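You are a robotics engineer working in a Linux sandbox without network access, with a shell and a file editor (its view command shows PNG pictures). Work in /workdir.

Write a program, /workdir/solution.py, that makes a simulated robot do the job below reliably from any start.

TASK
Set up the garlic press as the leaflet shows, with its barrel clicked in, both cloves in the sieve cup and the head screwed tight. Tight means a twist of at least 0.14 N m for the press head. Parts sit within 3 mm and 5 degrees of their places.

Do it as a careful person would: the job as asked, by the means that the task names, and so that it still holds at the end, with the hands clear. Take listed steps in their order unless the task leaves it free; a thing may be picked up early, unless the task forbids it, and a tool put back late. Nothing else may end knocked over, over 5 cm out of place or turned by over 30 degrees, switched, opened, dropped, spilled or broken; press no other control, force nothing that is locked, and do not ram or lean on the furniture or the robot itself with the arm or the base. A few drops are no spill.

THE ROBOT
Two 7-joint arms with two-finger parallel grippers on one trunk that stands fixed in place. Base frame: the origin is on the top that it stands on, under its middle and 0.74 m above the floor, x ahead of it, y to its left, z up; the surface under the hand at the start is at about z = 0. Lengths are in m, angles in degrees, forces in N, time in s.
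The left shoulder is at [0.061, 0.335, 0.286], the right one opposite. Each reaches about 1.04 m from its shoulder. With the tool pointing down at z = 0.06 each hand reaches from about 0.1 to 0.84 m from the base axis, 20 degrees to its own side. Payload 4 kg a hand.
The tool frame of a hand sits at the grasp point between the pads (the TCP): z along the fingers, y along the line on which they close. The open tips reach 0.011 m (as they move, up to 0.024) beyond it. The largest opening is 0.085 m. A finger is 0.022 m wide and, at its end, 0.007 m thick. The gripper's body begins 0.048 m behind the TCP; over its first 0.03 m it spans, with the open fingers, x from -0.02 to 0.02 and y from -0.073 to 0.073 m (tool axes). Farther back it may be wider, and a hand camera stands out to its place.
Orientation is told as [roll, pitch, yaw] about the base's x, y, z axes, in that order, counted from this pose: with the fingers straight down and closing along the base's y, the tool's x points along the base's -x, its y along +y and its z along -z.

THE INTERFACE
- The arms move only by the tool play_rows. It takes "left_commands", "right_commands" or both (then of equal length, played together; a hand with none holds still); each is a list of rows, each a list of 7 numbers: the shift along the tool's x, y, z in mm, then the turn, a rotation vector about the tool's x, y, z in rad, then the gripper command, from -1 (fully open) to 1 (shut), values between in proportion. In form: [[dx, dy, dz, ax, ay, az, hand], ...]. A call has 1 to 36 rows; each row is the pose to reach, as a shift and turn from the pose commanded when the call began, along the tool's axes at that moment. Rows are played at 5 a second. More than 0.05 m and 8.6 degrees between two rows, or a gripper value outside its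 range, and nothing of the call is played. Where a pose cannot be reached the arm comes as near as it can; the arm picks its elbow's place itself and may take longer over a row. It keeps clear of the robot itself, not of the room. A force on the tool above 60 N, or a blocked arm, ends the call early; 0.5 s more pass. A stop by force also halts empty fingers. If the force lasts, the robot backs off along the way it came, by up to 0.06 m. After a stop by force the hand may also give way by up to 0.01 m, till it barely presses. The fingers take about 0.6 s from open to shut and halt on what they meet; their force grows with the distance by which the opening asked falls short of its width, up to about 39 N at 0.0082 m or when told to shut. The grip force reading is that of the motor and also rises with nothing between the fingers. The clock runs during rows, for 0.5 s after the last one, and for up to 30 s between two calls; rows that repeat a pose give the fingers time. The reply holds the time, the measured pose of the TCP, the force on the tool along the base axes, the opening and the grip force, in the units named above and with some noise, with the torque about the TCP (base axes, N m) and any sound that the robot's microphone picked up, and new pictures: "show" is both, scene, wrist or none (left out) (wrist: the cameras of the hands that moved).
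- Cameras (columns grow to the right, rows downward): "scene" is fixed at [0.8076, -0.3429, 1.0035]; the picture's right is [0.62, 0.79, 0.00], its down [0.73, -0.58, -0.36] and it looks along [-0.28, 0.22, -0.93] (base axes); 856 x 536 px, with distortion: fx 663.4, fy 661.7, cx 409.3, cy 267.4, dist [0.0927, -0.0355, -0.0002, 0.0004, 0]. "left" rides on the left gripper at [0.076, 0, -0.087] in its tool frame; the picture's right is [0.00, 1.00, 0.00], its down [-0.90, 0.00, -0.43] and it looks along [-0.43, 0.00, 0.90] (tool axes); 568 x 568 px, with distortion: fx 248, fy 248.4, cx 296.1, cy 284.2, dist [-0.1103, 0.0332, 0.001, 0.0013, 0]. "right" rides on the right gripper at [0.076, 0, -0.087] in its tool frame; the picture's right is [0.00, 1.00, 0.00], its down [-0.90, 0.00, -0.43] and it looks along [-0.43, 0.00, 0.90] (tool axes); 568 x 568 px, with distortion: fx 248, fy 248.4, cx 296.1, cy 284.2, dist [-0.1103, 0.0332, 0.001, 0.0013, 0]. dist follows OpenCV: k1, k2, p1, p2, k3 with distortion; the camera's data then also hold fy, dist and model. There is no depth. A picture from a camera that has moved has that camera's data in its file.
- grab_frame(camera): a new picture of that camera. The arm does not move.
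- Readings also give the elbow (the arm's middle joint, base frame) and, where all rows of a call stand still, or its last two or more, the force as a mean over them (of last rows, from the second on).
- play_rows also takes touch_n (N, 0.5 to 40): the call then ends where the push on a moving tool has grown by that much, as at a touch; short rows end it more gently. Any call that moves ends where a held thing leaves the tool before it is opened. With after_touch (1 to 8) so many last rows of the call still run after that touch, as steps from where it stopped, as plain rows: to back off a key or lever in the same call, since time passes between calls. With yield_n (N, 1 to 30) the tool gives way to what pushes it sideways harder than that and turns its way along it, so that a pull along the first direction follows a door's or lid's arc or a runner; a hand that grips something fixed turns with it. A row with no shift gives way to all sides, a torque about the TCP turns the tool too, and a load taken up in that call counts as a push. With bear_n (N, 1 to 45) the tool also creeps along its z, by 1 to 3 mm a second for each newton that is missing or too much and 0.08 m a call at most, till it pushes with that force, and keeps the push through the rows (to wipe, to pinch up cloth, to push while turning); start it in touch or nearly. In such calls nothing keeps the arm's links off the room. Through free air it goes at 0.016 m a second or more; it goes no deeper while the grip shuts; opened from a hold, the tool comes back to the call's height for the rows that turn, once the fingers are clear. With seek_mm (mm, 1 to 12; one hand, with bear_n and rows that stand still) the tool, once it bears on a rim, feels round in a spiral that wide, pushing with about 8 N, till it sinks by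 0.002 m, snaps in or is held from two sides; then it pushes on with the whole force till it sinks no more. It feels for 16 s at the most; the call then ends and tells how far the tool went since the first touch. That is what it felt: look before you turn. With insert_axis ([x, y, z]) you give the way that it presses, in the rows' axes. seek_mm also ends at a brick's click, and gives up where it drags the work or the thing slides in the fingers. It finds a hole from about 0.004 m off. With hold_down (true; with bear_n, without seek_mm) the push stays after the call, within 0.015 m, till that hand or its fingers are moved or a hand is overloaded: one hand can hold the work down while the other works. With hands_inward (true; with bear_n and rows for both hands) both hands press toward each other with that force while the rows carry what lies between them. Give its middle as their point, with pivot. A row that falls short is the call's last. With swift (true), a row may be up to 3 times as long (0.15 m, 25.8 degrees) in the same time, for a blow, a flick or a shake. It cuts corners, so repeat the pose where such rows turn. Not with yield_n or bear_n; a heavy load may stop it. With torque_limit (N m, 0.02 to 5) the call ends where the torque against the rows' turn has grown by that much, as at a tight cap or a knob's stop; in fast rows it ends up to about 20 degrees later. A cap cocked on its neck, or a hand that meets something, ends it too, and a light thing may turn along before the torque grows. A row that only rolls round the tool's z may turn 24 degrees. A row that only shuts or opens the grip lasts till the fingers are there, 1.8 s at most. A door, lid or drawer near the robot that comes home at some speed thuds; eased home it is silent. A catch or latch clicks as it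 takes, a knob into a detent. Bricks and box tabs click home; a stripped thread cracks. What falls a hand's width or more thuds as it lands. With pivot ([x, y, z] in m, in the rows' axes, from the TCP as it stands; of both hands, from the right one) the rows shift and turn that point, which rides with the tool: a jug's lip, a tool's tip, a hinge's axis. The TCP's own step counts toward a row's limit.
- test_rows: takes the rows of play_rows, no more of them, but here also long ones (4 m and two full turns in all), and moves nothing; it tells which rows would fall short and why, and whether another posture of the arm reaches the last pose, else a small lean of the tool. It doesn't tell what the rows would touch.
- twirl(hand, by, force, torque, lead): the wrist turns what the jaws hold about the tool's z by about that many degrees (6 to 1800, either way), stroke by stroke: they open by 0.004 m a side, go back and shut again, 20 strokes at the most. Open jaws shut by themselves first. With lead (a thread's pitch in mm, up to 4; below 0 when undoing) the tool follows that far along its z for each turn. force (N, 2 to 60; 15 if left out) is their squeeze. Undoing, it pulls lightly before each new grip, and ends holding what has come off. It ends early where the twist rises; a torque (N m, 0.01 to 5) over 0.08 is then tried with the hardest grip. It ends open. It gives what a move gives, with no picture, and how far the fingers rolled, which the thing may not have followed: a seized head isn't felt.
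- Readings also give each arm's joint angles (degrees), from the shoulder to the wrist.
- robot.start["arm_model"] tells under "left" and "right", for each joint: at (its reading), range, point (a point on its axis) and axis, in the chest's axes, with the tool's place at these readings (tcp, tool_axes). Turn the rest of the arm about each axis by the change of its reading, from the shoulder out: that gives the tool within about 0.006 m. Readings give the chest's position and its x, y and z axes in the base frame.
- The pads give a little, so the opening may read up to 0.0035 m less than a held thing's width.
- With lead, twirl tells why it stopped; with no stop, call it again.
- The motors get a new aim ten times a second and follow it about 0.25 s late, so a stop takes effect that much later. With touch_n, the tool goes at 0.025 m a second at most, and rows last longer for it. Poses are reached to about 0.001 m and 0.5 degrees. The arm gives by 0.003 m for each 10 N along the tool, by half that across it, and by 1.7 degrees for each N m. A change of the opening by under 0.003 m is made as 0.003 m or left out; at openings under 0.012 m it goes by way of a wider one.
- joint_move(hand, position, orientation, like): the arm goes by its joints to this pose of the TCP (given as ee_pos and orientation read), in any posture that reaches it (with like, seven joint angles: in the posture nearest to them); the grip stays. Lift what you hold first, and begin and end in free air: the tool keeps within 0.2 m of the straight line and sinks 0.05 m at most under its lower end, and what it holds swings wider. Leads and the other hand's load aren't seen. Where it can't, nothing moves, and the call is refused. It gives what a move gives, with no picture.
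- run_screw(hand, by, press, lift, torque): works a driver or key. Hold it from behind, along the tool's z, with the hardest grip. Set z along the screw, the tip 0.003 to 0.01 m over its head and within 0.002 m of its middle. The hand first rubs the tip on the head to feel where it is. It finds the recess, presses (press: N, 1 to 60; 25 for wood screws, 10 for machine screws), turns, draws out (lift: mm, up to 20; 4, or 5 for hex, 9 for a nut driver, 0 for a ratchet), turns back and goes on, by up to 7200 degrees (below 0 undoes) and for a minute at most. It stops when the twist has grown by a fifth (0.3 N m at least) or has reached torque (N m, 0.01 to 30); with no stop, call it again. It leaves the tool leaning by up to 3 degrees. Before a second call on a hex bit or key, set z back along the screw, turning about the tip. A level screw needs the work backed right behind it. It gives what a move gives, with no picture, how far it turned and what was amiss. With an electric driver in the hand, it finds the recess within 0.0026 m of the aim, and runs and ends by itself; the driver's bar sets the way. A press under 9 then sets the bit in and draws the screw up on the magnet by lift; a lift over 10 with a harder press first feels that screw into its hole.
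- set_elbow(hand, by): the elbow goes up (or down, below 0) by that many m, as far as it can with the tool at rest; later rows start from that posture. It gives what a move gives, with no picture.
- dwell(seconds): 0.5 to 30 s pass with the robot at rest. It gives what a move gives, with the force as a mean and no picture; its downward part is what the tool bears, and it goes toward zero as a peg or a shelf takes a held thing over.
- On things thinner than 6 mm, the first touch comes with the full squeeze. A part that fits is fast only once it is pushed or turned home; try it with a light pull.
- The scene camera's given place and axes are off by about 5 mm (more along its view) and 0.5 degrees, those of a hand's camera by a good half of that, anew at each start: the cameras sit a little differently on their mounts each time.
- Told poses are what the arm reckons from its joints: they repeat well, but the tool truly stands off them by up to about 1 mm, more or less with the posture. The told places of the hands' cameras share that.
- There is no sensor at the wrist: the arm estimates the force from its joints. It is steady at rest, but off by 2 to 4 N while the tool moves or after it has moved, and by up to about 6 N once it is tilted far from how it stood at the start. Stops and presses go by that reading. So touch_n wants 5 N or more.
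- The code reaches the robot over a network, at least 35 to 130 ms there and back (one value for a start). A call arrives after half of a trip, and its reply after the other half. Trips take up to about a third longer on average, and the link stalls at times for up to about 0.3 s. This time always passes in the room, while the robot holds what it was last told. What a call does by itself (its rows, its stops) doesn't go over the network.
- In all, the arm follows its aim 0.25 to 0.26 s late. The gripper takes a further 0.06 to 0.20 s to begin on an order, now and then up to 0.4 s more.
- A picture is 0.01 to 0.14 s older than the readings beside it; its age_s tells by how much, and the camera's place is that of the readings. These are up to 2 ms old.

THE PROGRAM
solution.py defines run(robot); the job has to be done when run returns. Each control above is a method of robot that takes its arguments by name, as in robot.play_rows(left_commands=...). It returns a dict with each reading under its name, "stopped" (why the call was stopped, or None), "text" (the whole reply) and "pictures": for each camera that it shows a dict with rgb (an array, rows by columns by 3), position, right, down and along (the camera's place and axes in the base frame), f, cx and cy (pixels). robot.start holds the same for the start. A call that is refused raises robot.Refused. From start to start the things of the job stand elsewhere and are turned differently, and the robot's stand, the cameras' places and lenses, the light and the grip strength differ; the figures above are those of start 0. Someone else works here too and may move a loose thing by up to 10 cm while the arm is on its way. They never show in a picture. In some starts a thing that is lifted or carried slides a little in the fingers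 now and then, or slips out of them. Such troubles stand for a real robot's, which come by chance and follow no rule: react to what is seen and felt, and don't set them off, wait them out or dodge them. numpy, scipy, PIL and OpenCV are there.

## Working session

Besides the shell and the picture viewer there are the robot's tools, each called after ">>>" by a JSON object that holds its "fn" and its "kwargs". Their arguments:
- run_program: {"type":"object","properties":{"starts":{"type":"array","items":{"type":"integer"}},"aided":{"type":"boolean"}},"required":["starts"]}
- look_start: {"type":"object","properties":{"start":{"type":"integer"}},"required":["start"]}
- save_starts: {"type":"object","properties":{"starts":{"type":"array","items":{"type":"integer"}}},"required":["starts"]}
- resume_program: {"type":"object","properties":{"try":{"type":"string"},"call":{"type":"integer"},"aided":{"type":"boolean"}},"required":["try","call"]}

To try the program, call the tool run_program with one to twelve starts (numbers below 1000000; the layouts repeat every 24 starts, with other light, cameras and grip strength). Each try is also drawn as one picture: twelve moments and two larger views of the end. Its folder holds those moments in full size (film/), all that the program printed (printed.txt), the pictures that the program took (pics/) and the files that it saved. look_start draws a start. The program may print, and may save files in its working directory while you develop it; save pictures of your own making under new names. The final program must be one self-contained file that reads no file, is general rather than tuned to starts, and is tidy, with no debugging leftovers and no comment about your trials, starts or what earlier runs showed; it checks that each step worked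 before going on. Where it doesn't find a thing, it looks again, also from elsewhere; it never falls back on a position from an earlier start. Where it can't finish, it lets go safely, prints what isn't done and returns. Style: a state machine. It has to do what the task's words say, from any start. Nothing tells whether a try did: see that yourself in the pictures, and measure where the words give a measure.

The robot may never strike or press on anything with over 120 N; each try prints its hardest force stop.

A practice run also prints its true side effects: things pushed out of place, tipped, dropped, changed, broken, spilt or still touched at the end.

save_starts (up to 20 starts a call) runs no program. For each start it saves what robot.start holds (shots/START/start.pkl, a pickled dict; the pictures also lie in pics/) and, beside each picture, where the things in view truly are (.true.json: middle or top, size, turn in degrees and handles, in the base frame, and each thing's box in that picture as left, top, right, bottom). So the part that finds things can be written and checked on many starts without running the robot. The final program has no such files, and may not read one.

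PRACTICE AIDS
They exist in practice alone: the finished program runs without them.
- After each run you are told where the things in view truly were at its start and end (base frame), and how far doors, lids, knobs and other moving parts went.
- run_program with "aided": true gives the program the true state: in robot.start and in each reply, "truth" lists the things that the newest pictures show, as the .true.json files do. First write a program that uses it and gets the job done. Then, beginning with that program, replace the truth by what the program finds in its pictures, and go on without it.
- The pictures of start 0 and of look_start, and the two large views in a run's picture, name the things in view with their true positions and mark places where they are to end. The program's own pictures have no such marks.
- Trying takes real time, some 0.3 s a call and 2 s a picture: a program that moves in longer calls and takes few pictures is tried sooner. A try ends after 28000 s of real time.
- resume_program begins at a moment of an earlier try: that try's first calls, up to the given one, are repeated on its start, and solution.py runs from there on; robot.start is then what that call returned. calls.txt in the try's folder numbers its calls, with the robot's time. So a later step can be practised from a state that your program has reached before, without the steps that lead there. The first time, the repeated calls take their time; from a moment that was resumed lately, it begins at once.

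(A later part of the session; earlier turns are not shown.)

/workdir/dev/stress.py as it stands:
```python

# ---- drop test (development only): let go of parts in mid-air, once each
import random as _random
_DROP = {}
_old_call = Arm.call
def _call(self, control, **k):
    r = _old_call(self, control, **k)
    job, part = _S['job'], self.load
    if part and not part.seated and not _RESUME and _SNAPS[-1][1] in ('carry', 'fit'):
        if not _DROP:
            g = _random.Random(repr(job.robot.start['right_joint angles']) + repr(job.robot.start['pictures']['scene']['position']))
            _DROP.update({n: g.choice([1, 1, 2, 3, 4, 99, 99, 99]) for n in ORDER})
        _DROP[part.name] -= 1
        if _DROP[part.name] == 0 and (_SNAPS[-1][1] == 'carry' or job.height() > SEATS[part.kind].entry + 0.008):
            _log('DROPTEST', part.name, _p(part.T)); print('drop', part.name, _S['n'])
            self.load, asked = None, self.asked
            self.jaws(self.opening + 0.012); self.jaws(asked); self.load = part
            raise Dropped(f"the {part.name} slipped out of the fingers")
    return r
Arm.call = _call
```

```bash
cd /workdir && cat src/d_room.py src/f_eyes.py
```

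```text
# ----------------------------------------------------------------------------
# What stands where, and how to get round it
# ----------------------------------------------------------------------------

class Thing:
    def __init__(self, name, kind=None):
        self.name, self.kind = name, kind or name
        self.shape = SHAPES[self.kind]
        self.T = None           # its pose as last seen
        self.doubt = 0.0        # how far (m) that pose may be off
        self.lost = True
        self.seated = False     # whether it is in its place on the stand
        self.rest = lean(RESTS.get(self.kind, [[FLAT]])[0][0])      # how it leant when it was last inspected
        self.upset = False      # whether it may have fallen since
        self.ghosts = []        # places where it seemed to be, but wasn't at the next look
        self.crowds = None      # the part that can't be taken while this one stands by

    def middle(self):
        return apply(self.T, self.shape.middle[None])[0]


@lru_cache(None)
def hand_points(millimetres):
    """Points on the gripper: close together on the fingers, farther apart and standing off behind them."""
    fine, middle, coarse = (hand_shape(millimetres).skin(*how) for how in ((0.006,), (0.01,), (0.015, 0.005)))
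    return np.vstack([fine[fine[:, 2] > -0.02], middle[np.abs(middle[:, 2] + 0.043) < 0.023],
                      coarse[coarse[:, 2] < -0.064]])


def tool_points(opening, load=None, hold=None):
    points = hand_points(round(1000 * opening))
    return np.vstack([points, apply(hold, load.shape.skin(0.009))]) if load else points


def distances(shape, T, points):
    """Distances of points from a shape; exact only where they come near it."""
    local = (points - T[:3, 3]) @ T[:3, :3]
    d = np.linalg.norm(np.maximum(np.maximum(shape.low - local, local - shape.high), 0), axis=-1)
    near = d < 0.15
    d[near] = shape.distance(local[near])
    return d


class Balls:
    """An arm as it stands in the way of a camera."""

    def __init__(self, centres, radii):
        self.centres, self.radii = centres, radii

    def hides(self, points, eye, margin):
        way, to = unit(points - eye), self.centres - eye
        along = np.clip(way @ to.T, 0, np.linalg.norm(points - eye, axis=1)[:, None])
        return np.any(np.sum(to ** 2, 1) - 2 * along * (way @ to.T) + along ** 2 < (self.radii + margin) ** 2, 1)


def hidden(points, eye, screens):
    """Which points lie behind one of the screens, given as (shape, pose, margin)."""
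    behind = np.zeros(len(points), bool)
    for shape, T, margin in screens:
        back = inv(T)
        behind[~behind] = shape.hides(apply(back, points[~behind]), apply(back, eye[None])[0], margin)
    return behind


class Room:
    """The table with the things on it, the robot, and the space that the arms keep to."""

    REACH = np.array([(-0.2, -0.53), (0.72, 0.47)])
    PARKED = np.array([0.0, -15, 0, 65, 0, 110, 0])

    def __init__(self, arms):
        self.arms = arms
        self.things = {name: Thing(name) for name in SHAPES if name != "clove"}
        self.things.update({name: Thing(name, "clove") for name in ("first clove", "second clove")})
        self.random = np.random.default_rng(0)

    def known(self, skip=()):
        return [t for t in self.things.values() if t.T is not None and t not in skip]

    def obstacles(self, skip=()):
        return [(MAST, FLAT, 0.006)] + [(t.shape, t.T, t.doubt * (t.kind != "saucer")) for t in self.known(skip)
                                        if not (t.lost and t.kind == "clove")]

    def clearance(self, points, skip):
        """How far points keep from the things and the mast."""
        return np.min([distances(shape, T, points) - doubt for shape, T, doubt in self.obstacles(skip)], 0)

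    def sliding_gaps(self, points, part):
        """How far each set of a part's points keeps from the other things and from the robot's feet."""
        feet = [np.linalg.norm(points[..., :2] - arm.chain.shoulder[:2], axis=-1) - 0.047 for arm in self.arms]
        return np.min([self.clearance(points, (part,)), *feet], 0).min(-1)

    def loose(self):
        """The things that stand by themselves."""
        return [t for t in self.things.values() if not t.seated and all(t is not arm.load for arm in self.arms)]

    def parts(self, thing):
        """A thing's shape, for the stand with those of the parts seated on it, in its own frame."""
        riders = [t for t in self.known() if t.seated and thing.kind == "stand" and t.kind != "clove"]
        return [(t.shape, inv(thing.T) @ t.T) for t in [thing] + riders]

    def put(self, thing, T, doubt):
        """Record where a thing is; seated parts go with the stand."""
        for rider in self.known():
            if rider.seated and thing.kind == "stand":
                rider.T = T @ inv(thing.T) @ rider.T
        thing.T, thing.doubt, thing.lost = T, doubt, False

    def platforms(self, thing):
        """What a thing can lie on other than the table: (height, pose, half sizes)."""
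        stand, saucer, yoke, barrel = (self.things[name] for name in ("stand", "saucer", "yoke", "barrel"))
        found = []
        if not saucer.lost and (thing.kind == "clove" or thing.upset):
            found.append((0.004, saucer.T, (0.045, 0.045)))
        if not stand.lost and thing.upset:
            found.append((0.015, stand.T, (0.085, 0.055)))
        if not stand.lost and thing.upset and yoke.seated and (thing.kind == "clove" or not barrel.seated):
            found.append((0.08, yoke.T, (0.07, 0.035)))
        return found

    def floor(self, thing):
        """The height of a thing that is on no known platform. Cloves come in the saucer, seen or not."""
        return 0.004 if thing.kind == "clove" and not thing.upset and self.things["saucer"].lost else 0.0

    def supports(self, thing, area):
        """The heights and areas where a thing may lie."""
        return [(self.floor(thing), area)] + [(height, T[:2, 3] + np.outer((-1, 1), (1, 1)) * np.hypot(*half))
                                              for height, T, half in self.platforms(thing)]

    def rests_at(self, thing, place, height):
        """Whether there may be something at that height under a place."""
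        inside = {h: np.min(half - np.abs(apply(inv(T), place[None])[0, :2])) for h, T, half in self.platforms(thing)}
        margin = 0.5 * thing.shape.radius * thing.upset
        return inside[height] > -margin if height in inside else max(inside.values(), default=-1) < margin

    def has_room(self, thing, T):
        """Whether a thing could be at a pose: not going through another, nor where its like is known to be."""
        shape, others = thing.shape, [t for t in self.known((thing,)) if not t.lost]
        points, middle = apply(T, shape.skin(0.009)), apply(T, shape.middle[None])[0]
        share = 0.5 if shape.tint == "steel" else 0.25
        return (all(np.mean(distances(t.shape, t.T, points) < -0.002) < 0.1 for t in others) and
                all(np.linalg.norm(middle - t.middle()) > share * (shape.thickness + t.shape.thickness)
                    for t in others if t.shape.tint == shape.tint))

    def may_perch(self, part):
        """Whether a part that could come to lie at any lean has fallen on or near the stand."""
        return (part.upset and part.kind not in ("yoke", "clove")
                and np.linalg.norm((part.middle() - self.things["stand"].middle())[:2]) < 0.13)

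    def blocks_stand(self, part):
        """Whether a part has fallen onto the stand, where it is in the way of the others."""
        stand = self.things["stand"]
        return (part.upset and part.kind != "clove" and not (part.seated or part.lost or stand.lost)
                and distances(stand.shape, stand.T, apply(part.T, part.shape.skin(0.009))).min() < 0.005)

    def screens(self, looking=None):
        """What stands between a camera and the table: (shape, pose, margin)."""
        found = [(MAST, FLAT, 0.01)] + [(t.shape, t.T, 0.01) for t in self.known() if t.kind == "leaflet"]
        for arm in self.arms:
            balls = arm.chain.balls(*arm.chain.forward(arm.q[None])[:2])[0]
            count = LINKS - 1 if arm is looking else len(balls)
            foot = balls[0] * [1, 1, 0.2]
            found.append((Balls(np.vstack([foot, balls[:count]]), np.r_[BALLS[0], BALLS[:count]]), FLAT, 0.005))
        if looking:
            found.append((hand_shape(round(1000 * looking.opening)), looking.T, 0.002))
        return found

    def free_spots(self, part):
        """Some clear spots of the table to put a part down on, with their costs."""
        spots = lattice(np.arange(0.12, 0.73, 0.02), np.arange(-0.34, 0.37, 0.02), [0.03])
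        clear = self.clearance(spots, (part,)) - part.shape.radius
        spans = np.array([np.linalg.norm(spots[:, :2] - arm.chain.shoulder[:2], axis=1) for arm in self.arms])
        stand = self.things["stand"].middle()
        handy = np.abs(spans - 0.48) + 0.3 * np.array([np.linalg.norm(stand[:2] - arm.chain.shoulder[:2]) > 0.68
                                                       for arm in self.arms])[:, None]
        cost = (3 * np.linalg.norm(spots - stand, axis=1) + 2 * np.linalg.norm(spots - part.middle(), axis=1)
                + 3 * np.maximum(0, 1 - clear / 0.07) + 20 * np.maximum(0, handy.min(0) - 0.12))
        cost[(clear < 0.02) | (spans.min(0) < 0.17)] = np.inf
        if part.crowds:
            cost[np.linalg.norm(spots - part.crowds.middle(), axis=1) < 0.3] = np.inf
        chosen = []
        while len(chosen) < 6 and np.isfinite(cost.min()):
            chosen.append((spots[cost.argmin()], cost.min()))
            cost[np.linalg.norm(spots - chosen[-1][0], axis=1) < 0.07] = np.inf
        return chosen

    def bounds(self):
        """The space round the robot, widened where things of the job stand."""
        places = [t.middle()[:2] + side for t in self.known() if t.kind != "leaflet" for side in (-0.13, 0.13)]
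        corners = np.vstack([self.REACH, *places])
        return corners.min(0), corners.max(0)

    def tool_gaps(self, tools, points, skip=()):
        """For each tool pose, how far the points that ride with it keep from the table and the things."""
        floor = 0.28 if self.things["leaflet"].T is None else 0.0
        gaps = (tools[:, 2, :3] @ points.T).min(1) + tools[:, 2, 3] - floor
        middle = (points.min(0) + points.max(0)) / 2
        radius, centres = np.linalg.norm(points - middle, axis=1).max(), apply(tools, middle[None])[:, 0]
        for shape, T, doubt in self.obstacles(skip):
            near = np.flatnonzero((distances(shape, T, centres) < radius + 0.035) & (gaps > 0))
            if len(near):
                local = apply(inv(T) @ tools[near], points)
                rows, columns = np.nonzero(np.all((local > shape.low - 0.035) & (local < shape.high + 0.035), 2))
                np.minimum.at(gaps, near[rows], shape.distance(local[rows, columns]) - doubt)
        return gaps

    def arm_gaps(self, arm, q, skip=(), other_parked=True):
        """For each posture, how far the arm keeps from the room, the things and the rest of the robot."""
        balls = arm.chain.balls(*arm.chain.forward(q)[:2])
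        other, = (a for a in self.arms if a is not arm)
        others = other.chain.balls(*other.chain.forward((self.PARKED if other_parked else other.q)[None])[:2])[0]
        low, high = self.bounds()
        gaps = np.minimum(balls[..., :2] - low, high - balls[..., :2]).min(2)
        gaps = np.minimum(gaps, (np.linalg.norm(balls[:, :, None] - others, axis=3) - BALLS).min(2) - 0.02)
        own = np.linalg.norm(balls[:, LINKS - 2:, None] - balls[:, None, :9], axis=3) - BALLS[:9]
        gaps[:, LINKS - 2:] = np.minimum(gaps[:, LINKS - 2:], own.min(2))
        links = balls[:, 4:LINKS]
        gaps[:, 4:LINKS] = np.min([gaps[:, 4:LINKS], links[..., 2], self.clearance(links, skip)], 0)
        return (gaps - BALLS)[:, 4:].min(1)

    def is_clear(self, arm, way, points, part):
        """Whether the arm may go through these postures while it handles a part."""
        return (way is not None and self.arm_gaps(arm, way, (part,)).min() > 0.01
                and self.tool_gaps(arm.chain.forward(way)[0], points, (part,)).min() > 0)

    def postures(self, arm, targets, near, costs, skip=(), laden=False):
        """Postures that reach one of the tool poses, the best first: (cost, number of the pose, angles)."""
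        which, q = arm.chain.postures(targets)
        swing = np.abs(q - near).max(1) / 200 + np.abs(q - near).sum(1) / 600
        cost = arm.chain.strain(q) + costs[which] + swing + 3 * laden * np.maximum(0, swing - 0.8)
        given, each = Counter(), 2
        order = np.argsort(cost)
        while len(order):
            batch, order = order[:120], order[120:]
            exact, reached = arm.chain.solve(targets[which[batch]], q[batch])
            for i in np.flatnonzero(reached & (self.arm_gaps(arm, exact, skip) > 0.02)):
                number = which[batch[i]]
                given[number] += 1
                if given[number] <= each:
                    yield cost[batch[i]], number, exact[i]
            order = order[np.array([given[number] < each for number in which[order]], bool)]

    def route(self, arm, goal):
        """Postures to swing through to a goal. A load is carried as low as is safe."""
        chain, points, skip = arm.chain, tool_points(arm.opening, arm.load, arm.hold), (arm.load,)

        def spare(q):
            return np.minimum(self.arm_gaps(arm, q, skip, other_parked=False) - 0.015,
                              self.tool_gaps(chain.forward(q)[0], points, skip) - 0.02)

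        def heights(T):
            return (T[:, 2, :3] @ points.T).min(1) + T[:, 2, 3]

        shares, levels = lattice([0, 0.2, 0.4, 0.6, 0.8, 1], [0.04, 0.07, 0.11, 0.15, 0.22, 0.32]).T
        seeds = arm.q + shares[:, None] * (goal - arm.q)
        targets = chain.forward(seeds)[0]
        targets[:, 2, 3] += levels - heights(targets)
        nodes = np.vstack([arm.q, goal, chain.solve(targets, seeds)[0]])
        for extra in (0, 120, 400):
            stray = self.random.normal(0, 1, (extra, 7)) * self.random.uniform(5, 50, (extra, 1))
            middles = arm.q + self.random.uniform(0, 1, (extra, 1)) * (goal - arm.q)
            nodes = np.vstack([nodes, np.clip(middles + stray, chain.low + 5, chain.high - 5)])
            spares = spare(nodes)
            kept = (spares > 0) | (np.arange(len(nodes)) < 2)
            nodes, allowed = nodes[kept], np.minimum(spares[kept] - 0.001, 0)
            height = heights(chain.forward(nodes)[0])
            cost = 1 + np.abs(nodes[:, None] - nodes).max(2) / 20
            if arm.load:
                cost *= 1 + 12 * (height[:, None] + height)
            checked = set()
            for _ in range(250):
                before = dijkstra(cost, indices=1, return_predecessors=True)[1]
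                path = [0]
                while path[-1] > 1 or len(path) == 1:
                    path.append(before[path[-1]])
                if path[-1] < 0:
                    break
                for a, b in zip(path, path[1:]):
                    if (a, b) not in checked:
                        checked.add((a, b))
                        way = np.linspace(nodes[a], nodes[b], 3 + int(np.abs(nodes[a] - nodes[b]).sum() / 5))
                        if spare(way).min() < min(allowed[a], allowed[b]):
                            cost[a, b] = cost[b, a] = 0
                            break
                else:
                    return nodes[path[1:]]
        raise Trouble(f"no free way for the {arm.side} arm")

    def travel(self, arm, goal):
        """Swing to a posture in stretches so short that the tool stays near a straight line."""
        arm.goal = arm.chain.forward(goal[None])[0][0]
        if np.abs(goal - arm.q).max() < 0.5:
            return
        stops = list(self.route(arm, goal))
        while stops:
            track = arm.chain.forward(np.linspace(arm.q, stops[0], 11))[0][:, :3, 3]
            bulge = np.linalg.norm(track - np.linspace(track[0], track[-1], 11), axis=1).max()
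            if bulge > 0.12 or track[:, 2].min() < min(track[0, 2], track[-1, 2]) - 0.03:
                stops.insert(0, (arm.q + stops[0]) / 2)
            else:
                arm.swing(stops.pop(0))

    def park(self, arm):
        """Fold the arm up high, out of the way of the other arm and of the scene camera."""
        self.travel(arm, np.r_[self.PARKED[:6], np.clip(arm.q[6], -165, 165)])


class Eyes:
    """Takes pictures and keeps the room's record of the things up to date."""

    AREA = np.array([(-0.1, -0.62), (1.08, 0.6)])
    IN_HAND = np.array([0.002, 0, 0.003, 0, 0.04, 0])
    TWISTED = np.array([0.001, 0.001, 0.001, 0, 0, 0.2])
    ASKEW = np.array([0.01, 0.01, 0.005, 0.2, 0.2, 0.3])
    PERCHED = np.array([0.01, 0.01, 0.01, 0.3, 0.3, 0.3])
    MOUNT_PLAY = np.array([0.004, 0.004, 0.004, 0.01, 0.01, 0.01])

    def __init__(self, robot, room):
        self.robot, self.room = robot, room

    def look(self, arm=None):
        """A new view from an arm's camera, or from the scene camera."""
        camera = arm.side if arm else "scene"
        picture = self.robot.grab_frame(camera=camera)["pictures"][camera]
        view = View(picture, arm.T @ arm.mount if arm else camera_pose(picture), self.room.screens(arm))
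        view.error = (0.004 if arm.calibrated else 0.03) if arm else 0.02
        return view

    def in_front(self, thing):
        """What may hide a thing."""
        return [(t.shape, t.T, min(t.doubt, 0.003)) for t in self.room.known((thing,))
                if not t.lost and t.kind not in ("leaflet", "saucer") and not (t.seated and thing.kind == "stand")]

    def note(self, view, thing, T):
        """Take over a pose, unless the record holds a better one that agrees with it."""
        T = self.right_way_round(view, thing, T) if thing.kind == "sieve cup" else T
        way = view.T[:3, 3] - T[:3, 3]
        doubt = view.error * np.linalg.norm(way) / max(unit(way)[2], 0.3)
        if thing.lost or doubt < 1.5 * thing.doubt or gap(thing.T, T)[0] > 2 * doubt + 0.002:
            self.room.put(thing, T, doubt)

    def right_way_round(self, view, cup, T):
        """The sieve cup has the same outline either way round; a ring of 18 holes marks its bottom.
        Where the view can't tell, the cup is taken to point as it did."""
        eye = view.T[:3, 3]
        both = T, T @ shift(z=cup.shape.high[2]) @ OVER
        bottom_near, mouth_near = sorted(both, key=lambda T: (eye - T[:3, 3]) @ T[:3, 2])
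        circles = np.insert(ring(0.0137, 72), 2, 0, 1) + 0.0005 * lattice(range(-3, 4), range(-3, 4), [0])[:, None]
        shades = sample(view.detail, view.project(apply(bottom_near, circles)))[..., 0]
        power = np.abs(np.fft.rfft(shades) / 72) ** 2
        if np.max(power[:, 18] / (power[:, np.r_[8:15, 22:29]].mean(1) + 1e-6)) > 36:
            return bottom_near
        end = bottom_near[:3, 3]
        facing = unit(eye - end) @ mouth_near[:3, 2]
        through = facing > 0.8 and lean(mouth_near) > 45        # holes that show the table hardly stand out
        if view.scale(end) * facing > 550 and not through and view.shows(end[None], self.in_front(cup))[0]:
            return mouth_near
        before = UP if cup.T is None else cup.T[:3, 2]
        return max((bottom_near, mouth_near), key=lambda T: T[:3, 2] @ (before + 0.1 * UP))

    def follow(self, view, thing):
        """Look for a thing where the record has it. True: it is there. False: it is gone.
        None: this view can't tell."""
        scale, screens = view.scale(thing.middle()), self.in_front(thing)
        if scale * thing.shape.radius < 8 or thing.shape.radius < 0.05 and not view.shows(thing.middle()[None])[0]:
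            return None
        reach = np.clip(scale * (thing.doubt + 0.003) + view.error * view.focal[0], 4, 20)
        found = fit([view], self.room.parts(thing), thing.T, screens=screens, reach=reach)[0]
        if found.match < 0.43 and found.firm < 0.3 or likeness(view, thing.shape, found.T, screens=screens)[0] < 0.15:
            return False if found.seen > 0.7 else None
        if found.seen < 0.4:    # too little to measure by, but it may bear the record out
            return True if found.merit > 0.8 and gap(found.T, thing.T)[0] < 0.004 else None
        self.note(view, thing, found.T)
        return True

    def search(self, view, wanted):
        """Look all over a view for lost things. The best fits claim their places first."""
        leaflet = self.room.things["leaflet"]
        if leaflet in wanted:
            found = find_leaflet(view, self.AREA)
            if found.merit > 0.33 and found.match > 0.4 and found.seen > 0.4:
                self.note(view, leaflet, found.T)
                view.screen(leaflet.shape, found.T, 0.01)
        for tints in (("green", "pale"), ("steel", "brass"), ("garlic",)):
            finds = [(*find, t) for t in wanted if t.shape.tint in tints for find in self.finds(view, t)]
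            for _, T, thing in sorted(finds, key=lambda find: -find[0]):
                middle = apply(T, thing.shape.middle[None])[0]
                refuted = sum(np.linalg.norm(middle - place) < 0.03 for place in thing.ghosts)
                if thing.lost and refuted < (1 if view.error > 0.01 else 2) and self.room.has_room(thing, T):
                    self.note(view, thing, T)

    def finds(self, view, thing):
        """The poses at which a view may show a thing, each after its merit. One that has fallen
        may rest in any way, also askew on something."""
        screens, askew = self.in_front(thing), thing.upset and view.error < 0.01
        rests = [(R, period) for R, period in RESTS[thing.kind] if thing.upset or abs(lean(R) - thing.rest) < 35]
        within = thing.shape.radius * (0.9 if thing.upset else 0.6)
        starts = [T for height, area in self.room.supports(thing, self.AREA)
                  for place in seeds(view, thing.shape, area, height) if self.room.rests_at(thing, place, height)
                  for T in guesses(view, thing.shape, rests, place, within, height, screens)]
        if askew and thing.T is not None:
            starts += [raised(thing.T, rise) for rise in (0, 0.007, 0.014, 0.028)]
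        for T in starts:
            for spread, prior in [(ON_TABLE, 1.0)] + [(self.ASKEW, 0.6)] * askew:
                reach = max(3, view.scale(T[:3, 3]) * thing.shape.radius / 7)
                found = fit([view], [(thing.shape, FLAT)], T, spread, screens=screens, reach=reach)[0]
                if found.match > (0.38 if thing.upset else 0.46) and found.seen > 0.45:
                    alike = likeness(view, thing.shape, found.T, screens=screens)[0]
                    prior *= found.firm * alike if thing.upset else 1.0 if abs(lean(T) - thing.rest) < 8 else 0.5
                    if alike * (found.firm if thing.upset else 1.0) > 0.21:
                        yield prior * found.match ** 2 * (alike * found.merit) ** 0.5, found.T

    def find_perched(self, views, part):
        """Look in views from several sides for a part that lies on or against the stand, at whatever lean."""
        shape, screens, spins = part.shape, self.in_front(part), np.arange(0, 180 if part.kind == "head" else 1, 36)
        for place in blobs(views, shape, self.room.things["stand"].T[:3, 3]):
            reach = shape.radius * views[0].scale(place) / 6
            found = max((fit(views, [(shape, FLAT)], T, self.PERCHED, screens=screens, reach=reach)[0]
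                         for T in perched(views, shape, place, spins)), key=lambda found: found.merit)
            if found.match > 0.54 and found.seen > 0.3 and self.room.has_room(part, found.T):
                part.ghosts = []
                self.room.put(part, found.T, 0.001)
                return

    def update(self, view, wanted=None):
        """Check all things against a view; look anew for those that are lost and for the wanted one.
        Returns the things that the view shows."""
        loose = [t for t in self.room.loose() if t.kind != "leaflet" or t.lost]
        seen = {t: self.follow(view, t) for t in loose if not t.lost and t is not wanted}
        missing = [t for t in loose if t.lost or seen.get(t) is False or t is wanted]
        places = {t: t.middle() for t in missing if not t.lost}
        for thing in missing:
            thing.lost = True
        self.search(view, missing)
        for thing, place in places.items():
            if thing.lost or np.linalg.norm(thing.middle() - place) > 0.04:
                thing.ghosts.append(place)
        return [t for t in loose if seen.get(t) or t in missing and not t.lost]

    def in_hand(self, view, arm, twisted=False):
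        """Whether the held thing is seen between the pads. Notes if it has slid down and tipped
        there or, while it is being `twisted`, has stayed behind them."""
        thing = arm.load
        if thing.kind == "clove":
            return True
        if twisted:
            starts, spread = arm.T @ turn(2, np.arange(0, -50, -8)) @ arm.hold, self.TWISTED
        else:
            starts, spread = [raised(thing.T, -drop) for drop in (0, 0.004, 0.009)], self.IN_HAND
            starts += [*(arm.T @ turn(1, [-10, 10]) @ arm.hold)]
        parts, screens = [(thing.shape, FLAT)], self.in_front(thing)
        found = max((fit([view], parts, T, spread, arm.T, screens, 6)[0] for T in starts), key=lambda f: f.merit)
        unmoved = fit([view], parts, thing.T, np.zeros(6), arm.T, screens, 0)[0]
        seen = max(found.match, unmoved.match) > 0.38
        if seen and (twisted or unmoved.merit < 0.7 * found.merit):
            arm.hold, thing.T = inv(arm.T) @ found.T, found.T
        return seen

    def calibrate(self, arm, views):
        """Work out how the camera sits on its mount, from views of the stand."""
        stand = self.room.things["stand"]
        found, correction = fit(views, self.room.parts(stand), stand.T, reach=14, play=self.MOUNT_PLAY)
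        if found.match < 0.5:
            raise Trouble("the views of the stand don't agree")
        arm.mount, arm.calibrated = arm.mount @ correction, True
        self.room.put(stand, found.T, 0.001)
        for view in views:
            view.T, view.error = view.T @ correction, 0.004
            self.update(view)

    def measure_leaflet(self, view):
        """Note exactly where the leaflet stands. Returns whether the view showed it well enough."""
        leaflet = self.room.things["leaflet"]
        view.screens = [screen for screen in view.screens if screen[0] is not leaflet.shape]
        found = fit([view], self.room.parts(leaflet), leaflet.T, screens=self.in_front(leaflet), reach=14)[0]
        good = found.match > 0.6 and found.firm > 0.4 and found.seen > 0.3
        if good:
            self.room.put(leaflet, found.T, 0.004)
        return good

    def garlic(self, view):
        """The share of the sieve cup's floor that garlic covers. Its wall is left out: it mirrors the cloves."""
        floor = np.insert(np.vstack([ring(r / 1000, 4 * r) for r in range(1, 18, 2)]), 2, 0.009, 1)
        return sample(view.tints["olive"], view.project(apply(self.room.things["sieve cup"].T, floor))).mean()

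    def is_in_place(self, view, part):
        """Whether a seated part is seen where the record has it."""
        found = fit([view], [(part.shape, FLAT)], part.T, screens=self.in_front(part), reach=5)[0]
        distance, angle = gap(found.T, part.T)
        return found.match > 0.45 and distance < 0.003 and (angle < 5 or part.kind != "yoke")
```

```bash
cd /workdir && cat dev/lg.sh dev/ed.py dev/build.py; cat dev/devtail.py; sed -n 136,158p runs/061_start7/calls.txt | cut -c1-330
```

```text
#!/bin/bash
# lg.sh run from to [regex to drop]
f=$(ls -d /workdir/runs/$(printf %03d ${1%%_*})_start$( [[ $1 == *_* ]] && echo ${1##*_} || echo '*' ) | head -1)/log.txt
awk -v a=$2 -v b=$3 '{n=substr($0,2,index($0,"]")-2); split(n,x," "); if (x[1]+0>=a && x[1]+0<=b) print}' $f | grep -vE "${4:-XXXX}" | sed -E 's/^\[ *([0-9]+) +[0-9.]+\] +/\1 /; s/, /,/g; s/ true tilt/ tt/' | cut -c1-210
def sub(f,a,b,c=1):
    f='/workdir/'+(f if '/' in f else [x for x in __import__('glob').glob('src/*.py') if x.split('/')[1].startswith(f)][0])
    s=open(f).read(); assert s.count(a)>=1,(f,a); assert c==0 or s.count(a)==c,(f,a,s.count(a)); open(f,'w').write(s.replace(a,b))
# build.py [final] | [resume RUN CALL [STATE] [experiment.py]]
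import glob,sys,pickle
a=sys.argv[1:]
s=''.join(open(f).read() for f in sorted(glob.glob('/workdir/src/*.py')))
if a[:1]!=['final']:
    s+=open('/workdir/dev/devtail.py').read()
if a[:1]==['stress2']:
    s+=open('/workdir/dev/stress2.py').read()
if a[:1]==['stress']:
    s+=open('/workdir/dev/stress.py').read()
if a[:1]==['resume']:
    r=a[1].split('_'); d=glob.glob(f'/workdir/runs/{int(r[0]):03d}_start{r[1] if len(r)>1 else "*"}')[0]; n=int(a[2])
    want=[x for x in a[3:] if not x.endswith('.py')]
    start=pickle.load(open(d+'/calls.pkl','rb'))[0][2]
    try: snap=[x for x in pickle.load(open(d+'/snaps.pkl','rb')) if x[0]==n and (not want or x[1]==want[0])][0]
    except FileNotFoundError:
        L=pickle.load(open(d+'/looks.pkl','rb'))[n]
        for x in L['arms']: x['asked']=x['opening']
        snap=(n,'next',pickle.dumps(dict(job={},planner={},arms=L['arms'],things=L['things'])))
    s+=f"\n_RESUME = _pickle.loads({pickle.dumps(dict(start=start,n=n,state=snap[1],blob=snap[2]))!r})\n"
    for x in a[3:]:
        if x.endswith('.py'): s+=open(x).read()
    print('resume',d.split('/')[-1],n,snap[1])
open('/workdir/solution.py','w').write(s); compile(s,'s','exec'); print(len(s.splitlines()),'lines')


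# ======== development only ========
import pickle as _pickle, time as _time, traceback as _tb
_LOG = open("log.txt", "w")
_CALLS = []
_S = dict(n=0, t=0.0, job=None, truth={})
np.set_printoptions(precision=4, suppress=True, linewidth=200)
def _log(*a):
    print(f"[{_S['n']:3d} {_S['t']:6.1f}]", *a, file=_LOG, flush=True)
def _p(T):
    return f"({1000*T[0,3]:.1f},{1000*T[1,3]:.1f},{1000*T[2,3]:.1f}) lean{lean(T):.1f} yaw{heading(T[:3,0] if lean(T) < 45 else T[:3,2]):.1f}"
_NAMES={'press stand':'stand','steel catch cup':'catch cup','press yoke':'yoke','steel sieve cup':'sieve cup','brass barrel':'barrel','press head':'head','leaflet':'leaflet','white saucer':'saucer','plump garlic clove':'clove'}
def _err(thing, T=None):
    T = thing.T if T is None else T
    c = apply(T, thing.shape.middle[None])[0]
    ts = [t for t in _S['truth'] if _NAMES.get(t['name']) == thing.kind]
    if not ts: return ''
    t = min(ts, key=lambda t: np.linalg.norm(c - t['centre']))
    return f"  ERR{np.round(1000*(c-t['centre']),1)} true tilt{t['tilt']} yaw{t['yaw']}"
class _Robot:
    def __init__(s, robot):
        s.r, s.start, s.Refused = robot, _RESUME['start'] if _RESUME else robot.start, robot.Refused
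        _CALLS.append(('start', {}, s.strip(s.start)))
    def strip(s, r):
        r = dict(r); r['pictures'] = {k: {a: b for a, b in v.items() if a != 'rgb'} for k, v in r.get('pictures', {}).items()}
        return r
    def __getattr__(s, name):
        def f(**kw):
            try: r = getattr(s.r, name)(**kw)
            except s.Refused as e:
                _CALLS.append((name, kw, str(e))); _log('   REFUSED', name, e); raise
            _S['n'] += 1; _S['t'] = r.get('t', _S['t']); _CALLS.append((name, kw, s.strip(r)))
            if name == 'grab_frame':
                _S['truth'] = r.get('truth', []); _log('   pic', kw['camera'])
            else:
                side = kw.get('hand') or ('left' if 'left_commands' in kw else 'right')
                more = {k: v for k, v in kw.items() if k not in ('left_commands', 'right_commands', 'hand', 'position', 'orientation', 'like')}
                heard = [l for l in r['text'].splitlines() if 'heard' in l or 'out of reach' in l or name == 'twirl' and not l.startswith(('left', 'right', 'chest', 't:'))]
                _log('   ', name[:5], side[0], len(kw.get(side + '_commands', [])), more or '', np.round(np.array(r[side + '_ee_pos']) * 1000, 1).tolist(), r[side + '_orientation'], 'F', r[side + '_force'], 'Mz', r[side + '_moment'][2],
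                     'w', r[side + '_gripper_width'], r[side + '_gripper_force'], 'q7', r[side + '_joint angles'][6], (r['stopped'] or '')[:60], *heard)
            return r
        return f
def _wrap(cls, name, after=None, before=None):
    old = getattr(cls, name)
    def f(self, *a, **k):
        b = before(self, *a, **k) if before else None
        r = old(self, *a, **k)
        try:
            if after: after(self, r, b, *a, **k)
        except Exception as e: _log('LOGERR', name, repr(e))
        return r
    setattr(cls, name, f)
_SNAPS = []
_RESUME = None
def _freeze(job, state):
    def plain(x):
        if isinstance(x, Arm): return ('@arm', x.side)
        if isinstance(x, Thing): return ('@thing', x.name)
        if isinstance(x, tuple) and hasattr(x, '_fields'): return ('@nt', type(x).__name__, [plain(v) for v in x])
        if isinstance(x, Counter): return ('@counter', [(plain(k), v) for k, v in x.items()])
        if isinstance(x, Exception): return str(x)
        if isinstance(x, list): return [plain(v) for v in x]
        return x
    def fields(o, skip): return {k: plain(v) for k, v in o.__dict__.items() if k not in skip}
    return (_S['n'], state, _pickle.dumps(dict(
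        job=fields(job, ('robot', 'arms', 'room', 'eyes', 'planner', 'things', 'stand')), planner=fields(job.planner, ('room',)),
        arms=[fields(a, ('robot', 'ear', 'chain')) for a in job.arms], things={k: fields(t, ('shape',)) for k, t in job.things.items()})))
def _thaw(job, blob):
    d = _pickle.loads(blob)
    def live(x):
        if isinstance(x, tuple) and x and isinstance(x[0], str):
            if x[0] == '@arm': return next(a for a in job.arms if a.side == x[1])
            if x[0] == '@thing': return job.things[x[1]]
            if x[0] == '@nt': return globals()[x[1]](*[live(v) for v in x[2]])
            if x[0] == '@counter': return Counter({live(k): v for k, v in x[1]})
        return [live(v) for v in x] if isinstance(x, list) else x
    for o, f in [(job, d['job']), (job.planner, d['planner']), *zip(job.arms, d['arms']), *((job.things[k], f) for k, f in d['things'].items())]:
        o.__dict__.update({k: live(v) for k, v in f.items()})
def _state(name):
    old = getattr(Job, name)
    def f(self):
        _log('STATE', name.upper(), self.part.name if self.part else ''); _SNAPS.append(_freeze(self, name))
        try: return old(self)
        except Trouble as t:
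            _log('TROUBLE', name, repr(t)); print(f"{_S['n']}:{name}: {t}"); raise
    setattr(Job, name, f)
for _s in State:
    if _s is not State.DONE: _state(_s.name.lower())
_old_fit = fit
def fit(views, parts, T, *a, **k):
    r = _old_fit(views, parts, T, *a, **k); _S['fit'] = r[0]; _S.setdefault('fits', []).append(r[0])
    if len(views) > 1: _S['multi'] = r[0]
    return r
def _f(f): return f"m{f.match:.2f} s{f.seen:.2f} M{f.merit:.1f}"
def _clear(*a, **k): _S['fits'] = []
_wrap(Eyes, 'follow', lambda s, r, b, v, t: _S['fits'] and (r is False or t is _S['job'].part or t.kind == 'stand') and _log('      follow', t.name, r, _f(_S['fit']), _p(_S['fit'].T), f'd{1000*t.doubt:.1f}', _err(t, _S['fit'].T)), _clear)
_wrap(Eyes, 'search', lambda s, r, b, v, w, *a: [_log('      search', t.name, 'LOST' if t.lost else ''.join(_f(f) for f in _S['fits'] if f.T is t.T) + ' ' + _p(t.T) + _err(t)) for t in w], _clear)
_wrap(Eyes, 'in_hand', lambda s, r, b, v, arm, **k: _S['fits'] and _log('      in_hand', r, _f(max(_S['fits'][:-1], key=lambda f: f.merit)), _f(_S['fits'][-1]), 'vs nominal', np.round(untwist(arm.hold @ inv(_S['job'].pick.hold)) * [1000, 1000, 1000, 57.3, 57.3, 57.3], 1), _p(arm.load.T), _err(arm.load)), _clear)
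_wrap(Eyes, 'calibrate', lambda s, r, b, arm, v: _log('      calibrated', np.round(untwist(inv(b) @ arm.mount) * [1000, 1000, 1000, 57.3, 57.3, 57.3], 2), _f(_S['multi'])), lambda s, arm, v: (_clear(), arm.mount)[1])
_wrap(Eyes, 'garlic', lambda s, r, b, v: _log('      garlic', round(float(r), 3)))
_wrap(Eyes, 'is_in_place', lambda s, r, b, v, t: _log('      measure', t.name, [_f(f) + ' ' + _p(inv(t.T) @ f.T) for f in _S['fits']], _err(t)), _clear)
_wrap(Planner, 'plan', lambda s, r, b, part, e, *a: r[1] and _log('      plan', r[0].arm.side, f"w{1000*r[0].grip.width:.0f} a{180-lean(r[0].grip.at):.0f} tilt{180-lean(part.T@inv(r[0].hold)):.0f} c{r[0].cost:.1f}+{r[1].cost:.1f}", 'SEAT' if r[1].seats else 'STAGE', _p(r[1].target)))
_LOOKS = {}
def _snap(eyes, view, b, arm=None):
    _LOOKS[_S['n']] = dict(order=len(_LOOKS), side=arm.side if arm else 'scene', T=view.T.copy(), error=view.error, truth=_S['truth'],
        arms=[dict(T=a.T, q=a.q, opening=a.opening, mount=a.mount, calibrated=a.calibrated, load=a.load and a.load.name, hold=a.hold) for a in eyes.room.arms],
        things={k: dict(T=t.T, doubt=t.doubt, lost=t.lost, seated=t.seated) for k, t in eyes.room.things.items()})
_wrap(Eyes, 'look', _snap)
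def run(robot):
    t0 = _time.process_time(); w0 = _time.time()
    try:
        job = _S['job'] = Job(_Robot(robot))
        if _RESUME:
            _S['n'] = _RESUME['n']; _thaw(job, _RESUME['blob']); _CALLS.extend([None] * _S['n'])
            if 'experiment' in globals(): experiment(job)
            else: job.run(State[_RESUME['state'].upper()])
        else: job.run()
    except Exception:
        _log(_tb.format_exc()); print(_tb.format_exc()[-500:])
    finally:
        _pickle.dump(_CALLS, open('calls.pkl', 'wb')); _pickle.dump(_LOOKS, open('looks.pkl', 'wb')); _pickle.dump(_SNAPS, open('snaps.pkl', 'wb'))
        print(f"calls {_S['n']} robot {_S['t']:.0f}s cpu {_time.process_time()-t0:.0f}s wall {_time.time()-w0:.0f}s")
136 391.2 s play_rows
137 392.6 s play_rows
138 394.0 s play_rows
139 399.5 s joint_move
140 401.7 s joint_move
141 403.1 s play_rows
142 407.2 s play_rows
143 410.2 s joint_move
144 411.6 s play_rows
145 413.5 s play_rows
146 415.8 s joint_move
147 417.2 s play_rows
148 423.1 s joint_move
149 424.5 s play_rows
150 427.0 s play_rows
151 428.6 s play_rows
152 432.2 s play_rows
153 433.9 s play_rows
154 435.9 s play_rows
155 443.1 s joint_move
156 451.3 s joint_move
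157 453.5 s joint_move
158 454.5 s joint_move
```

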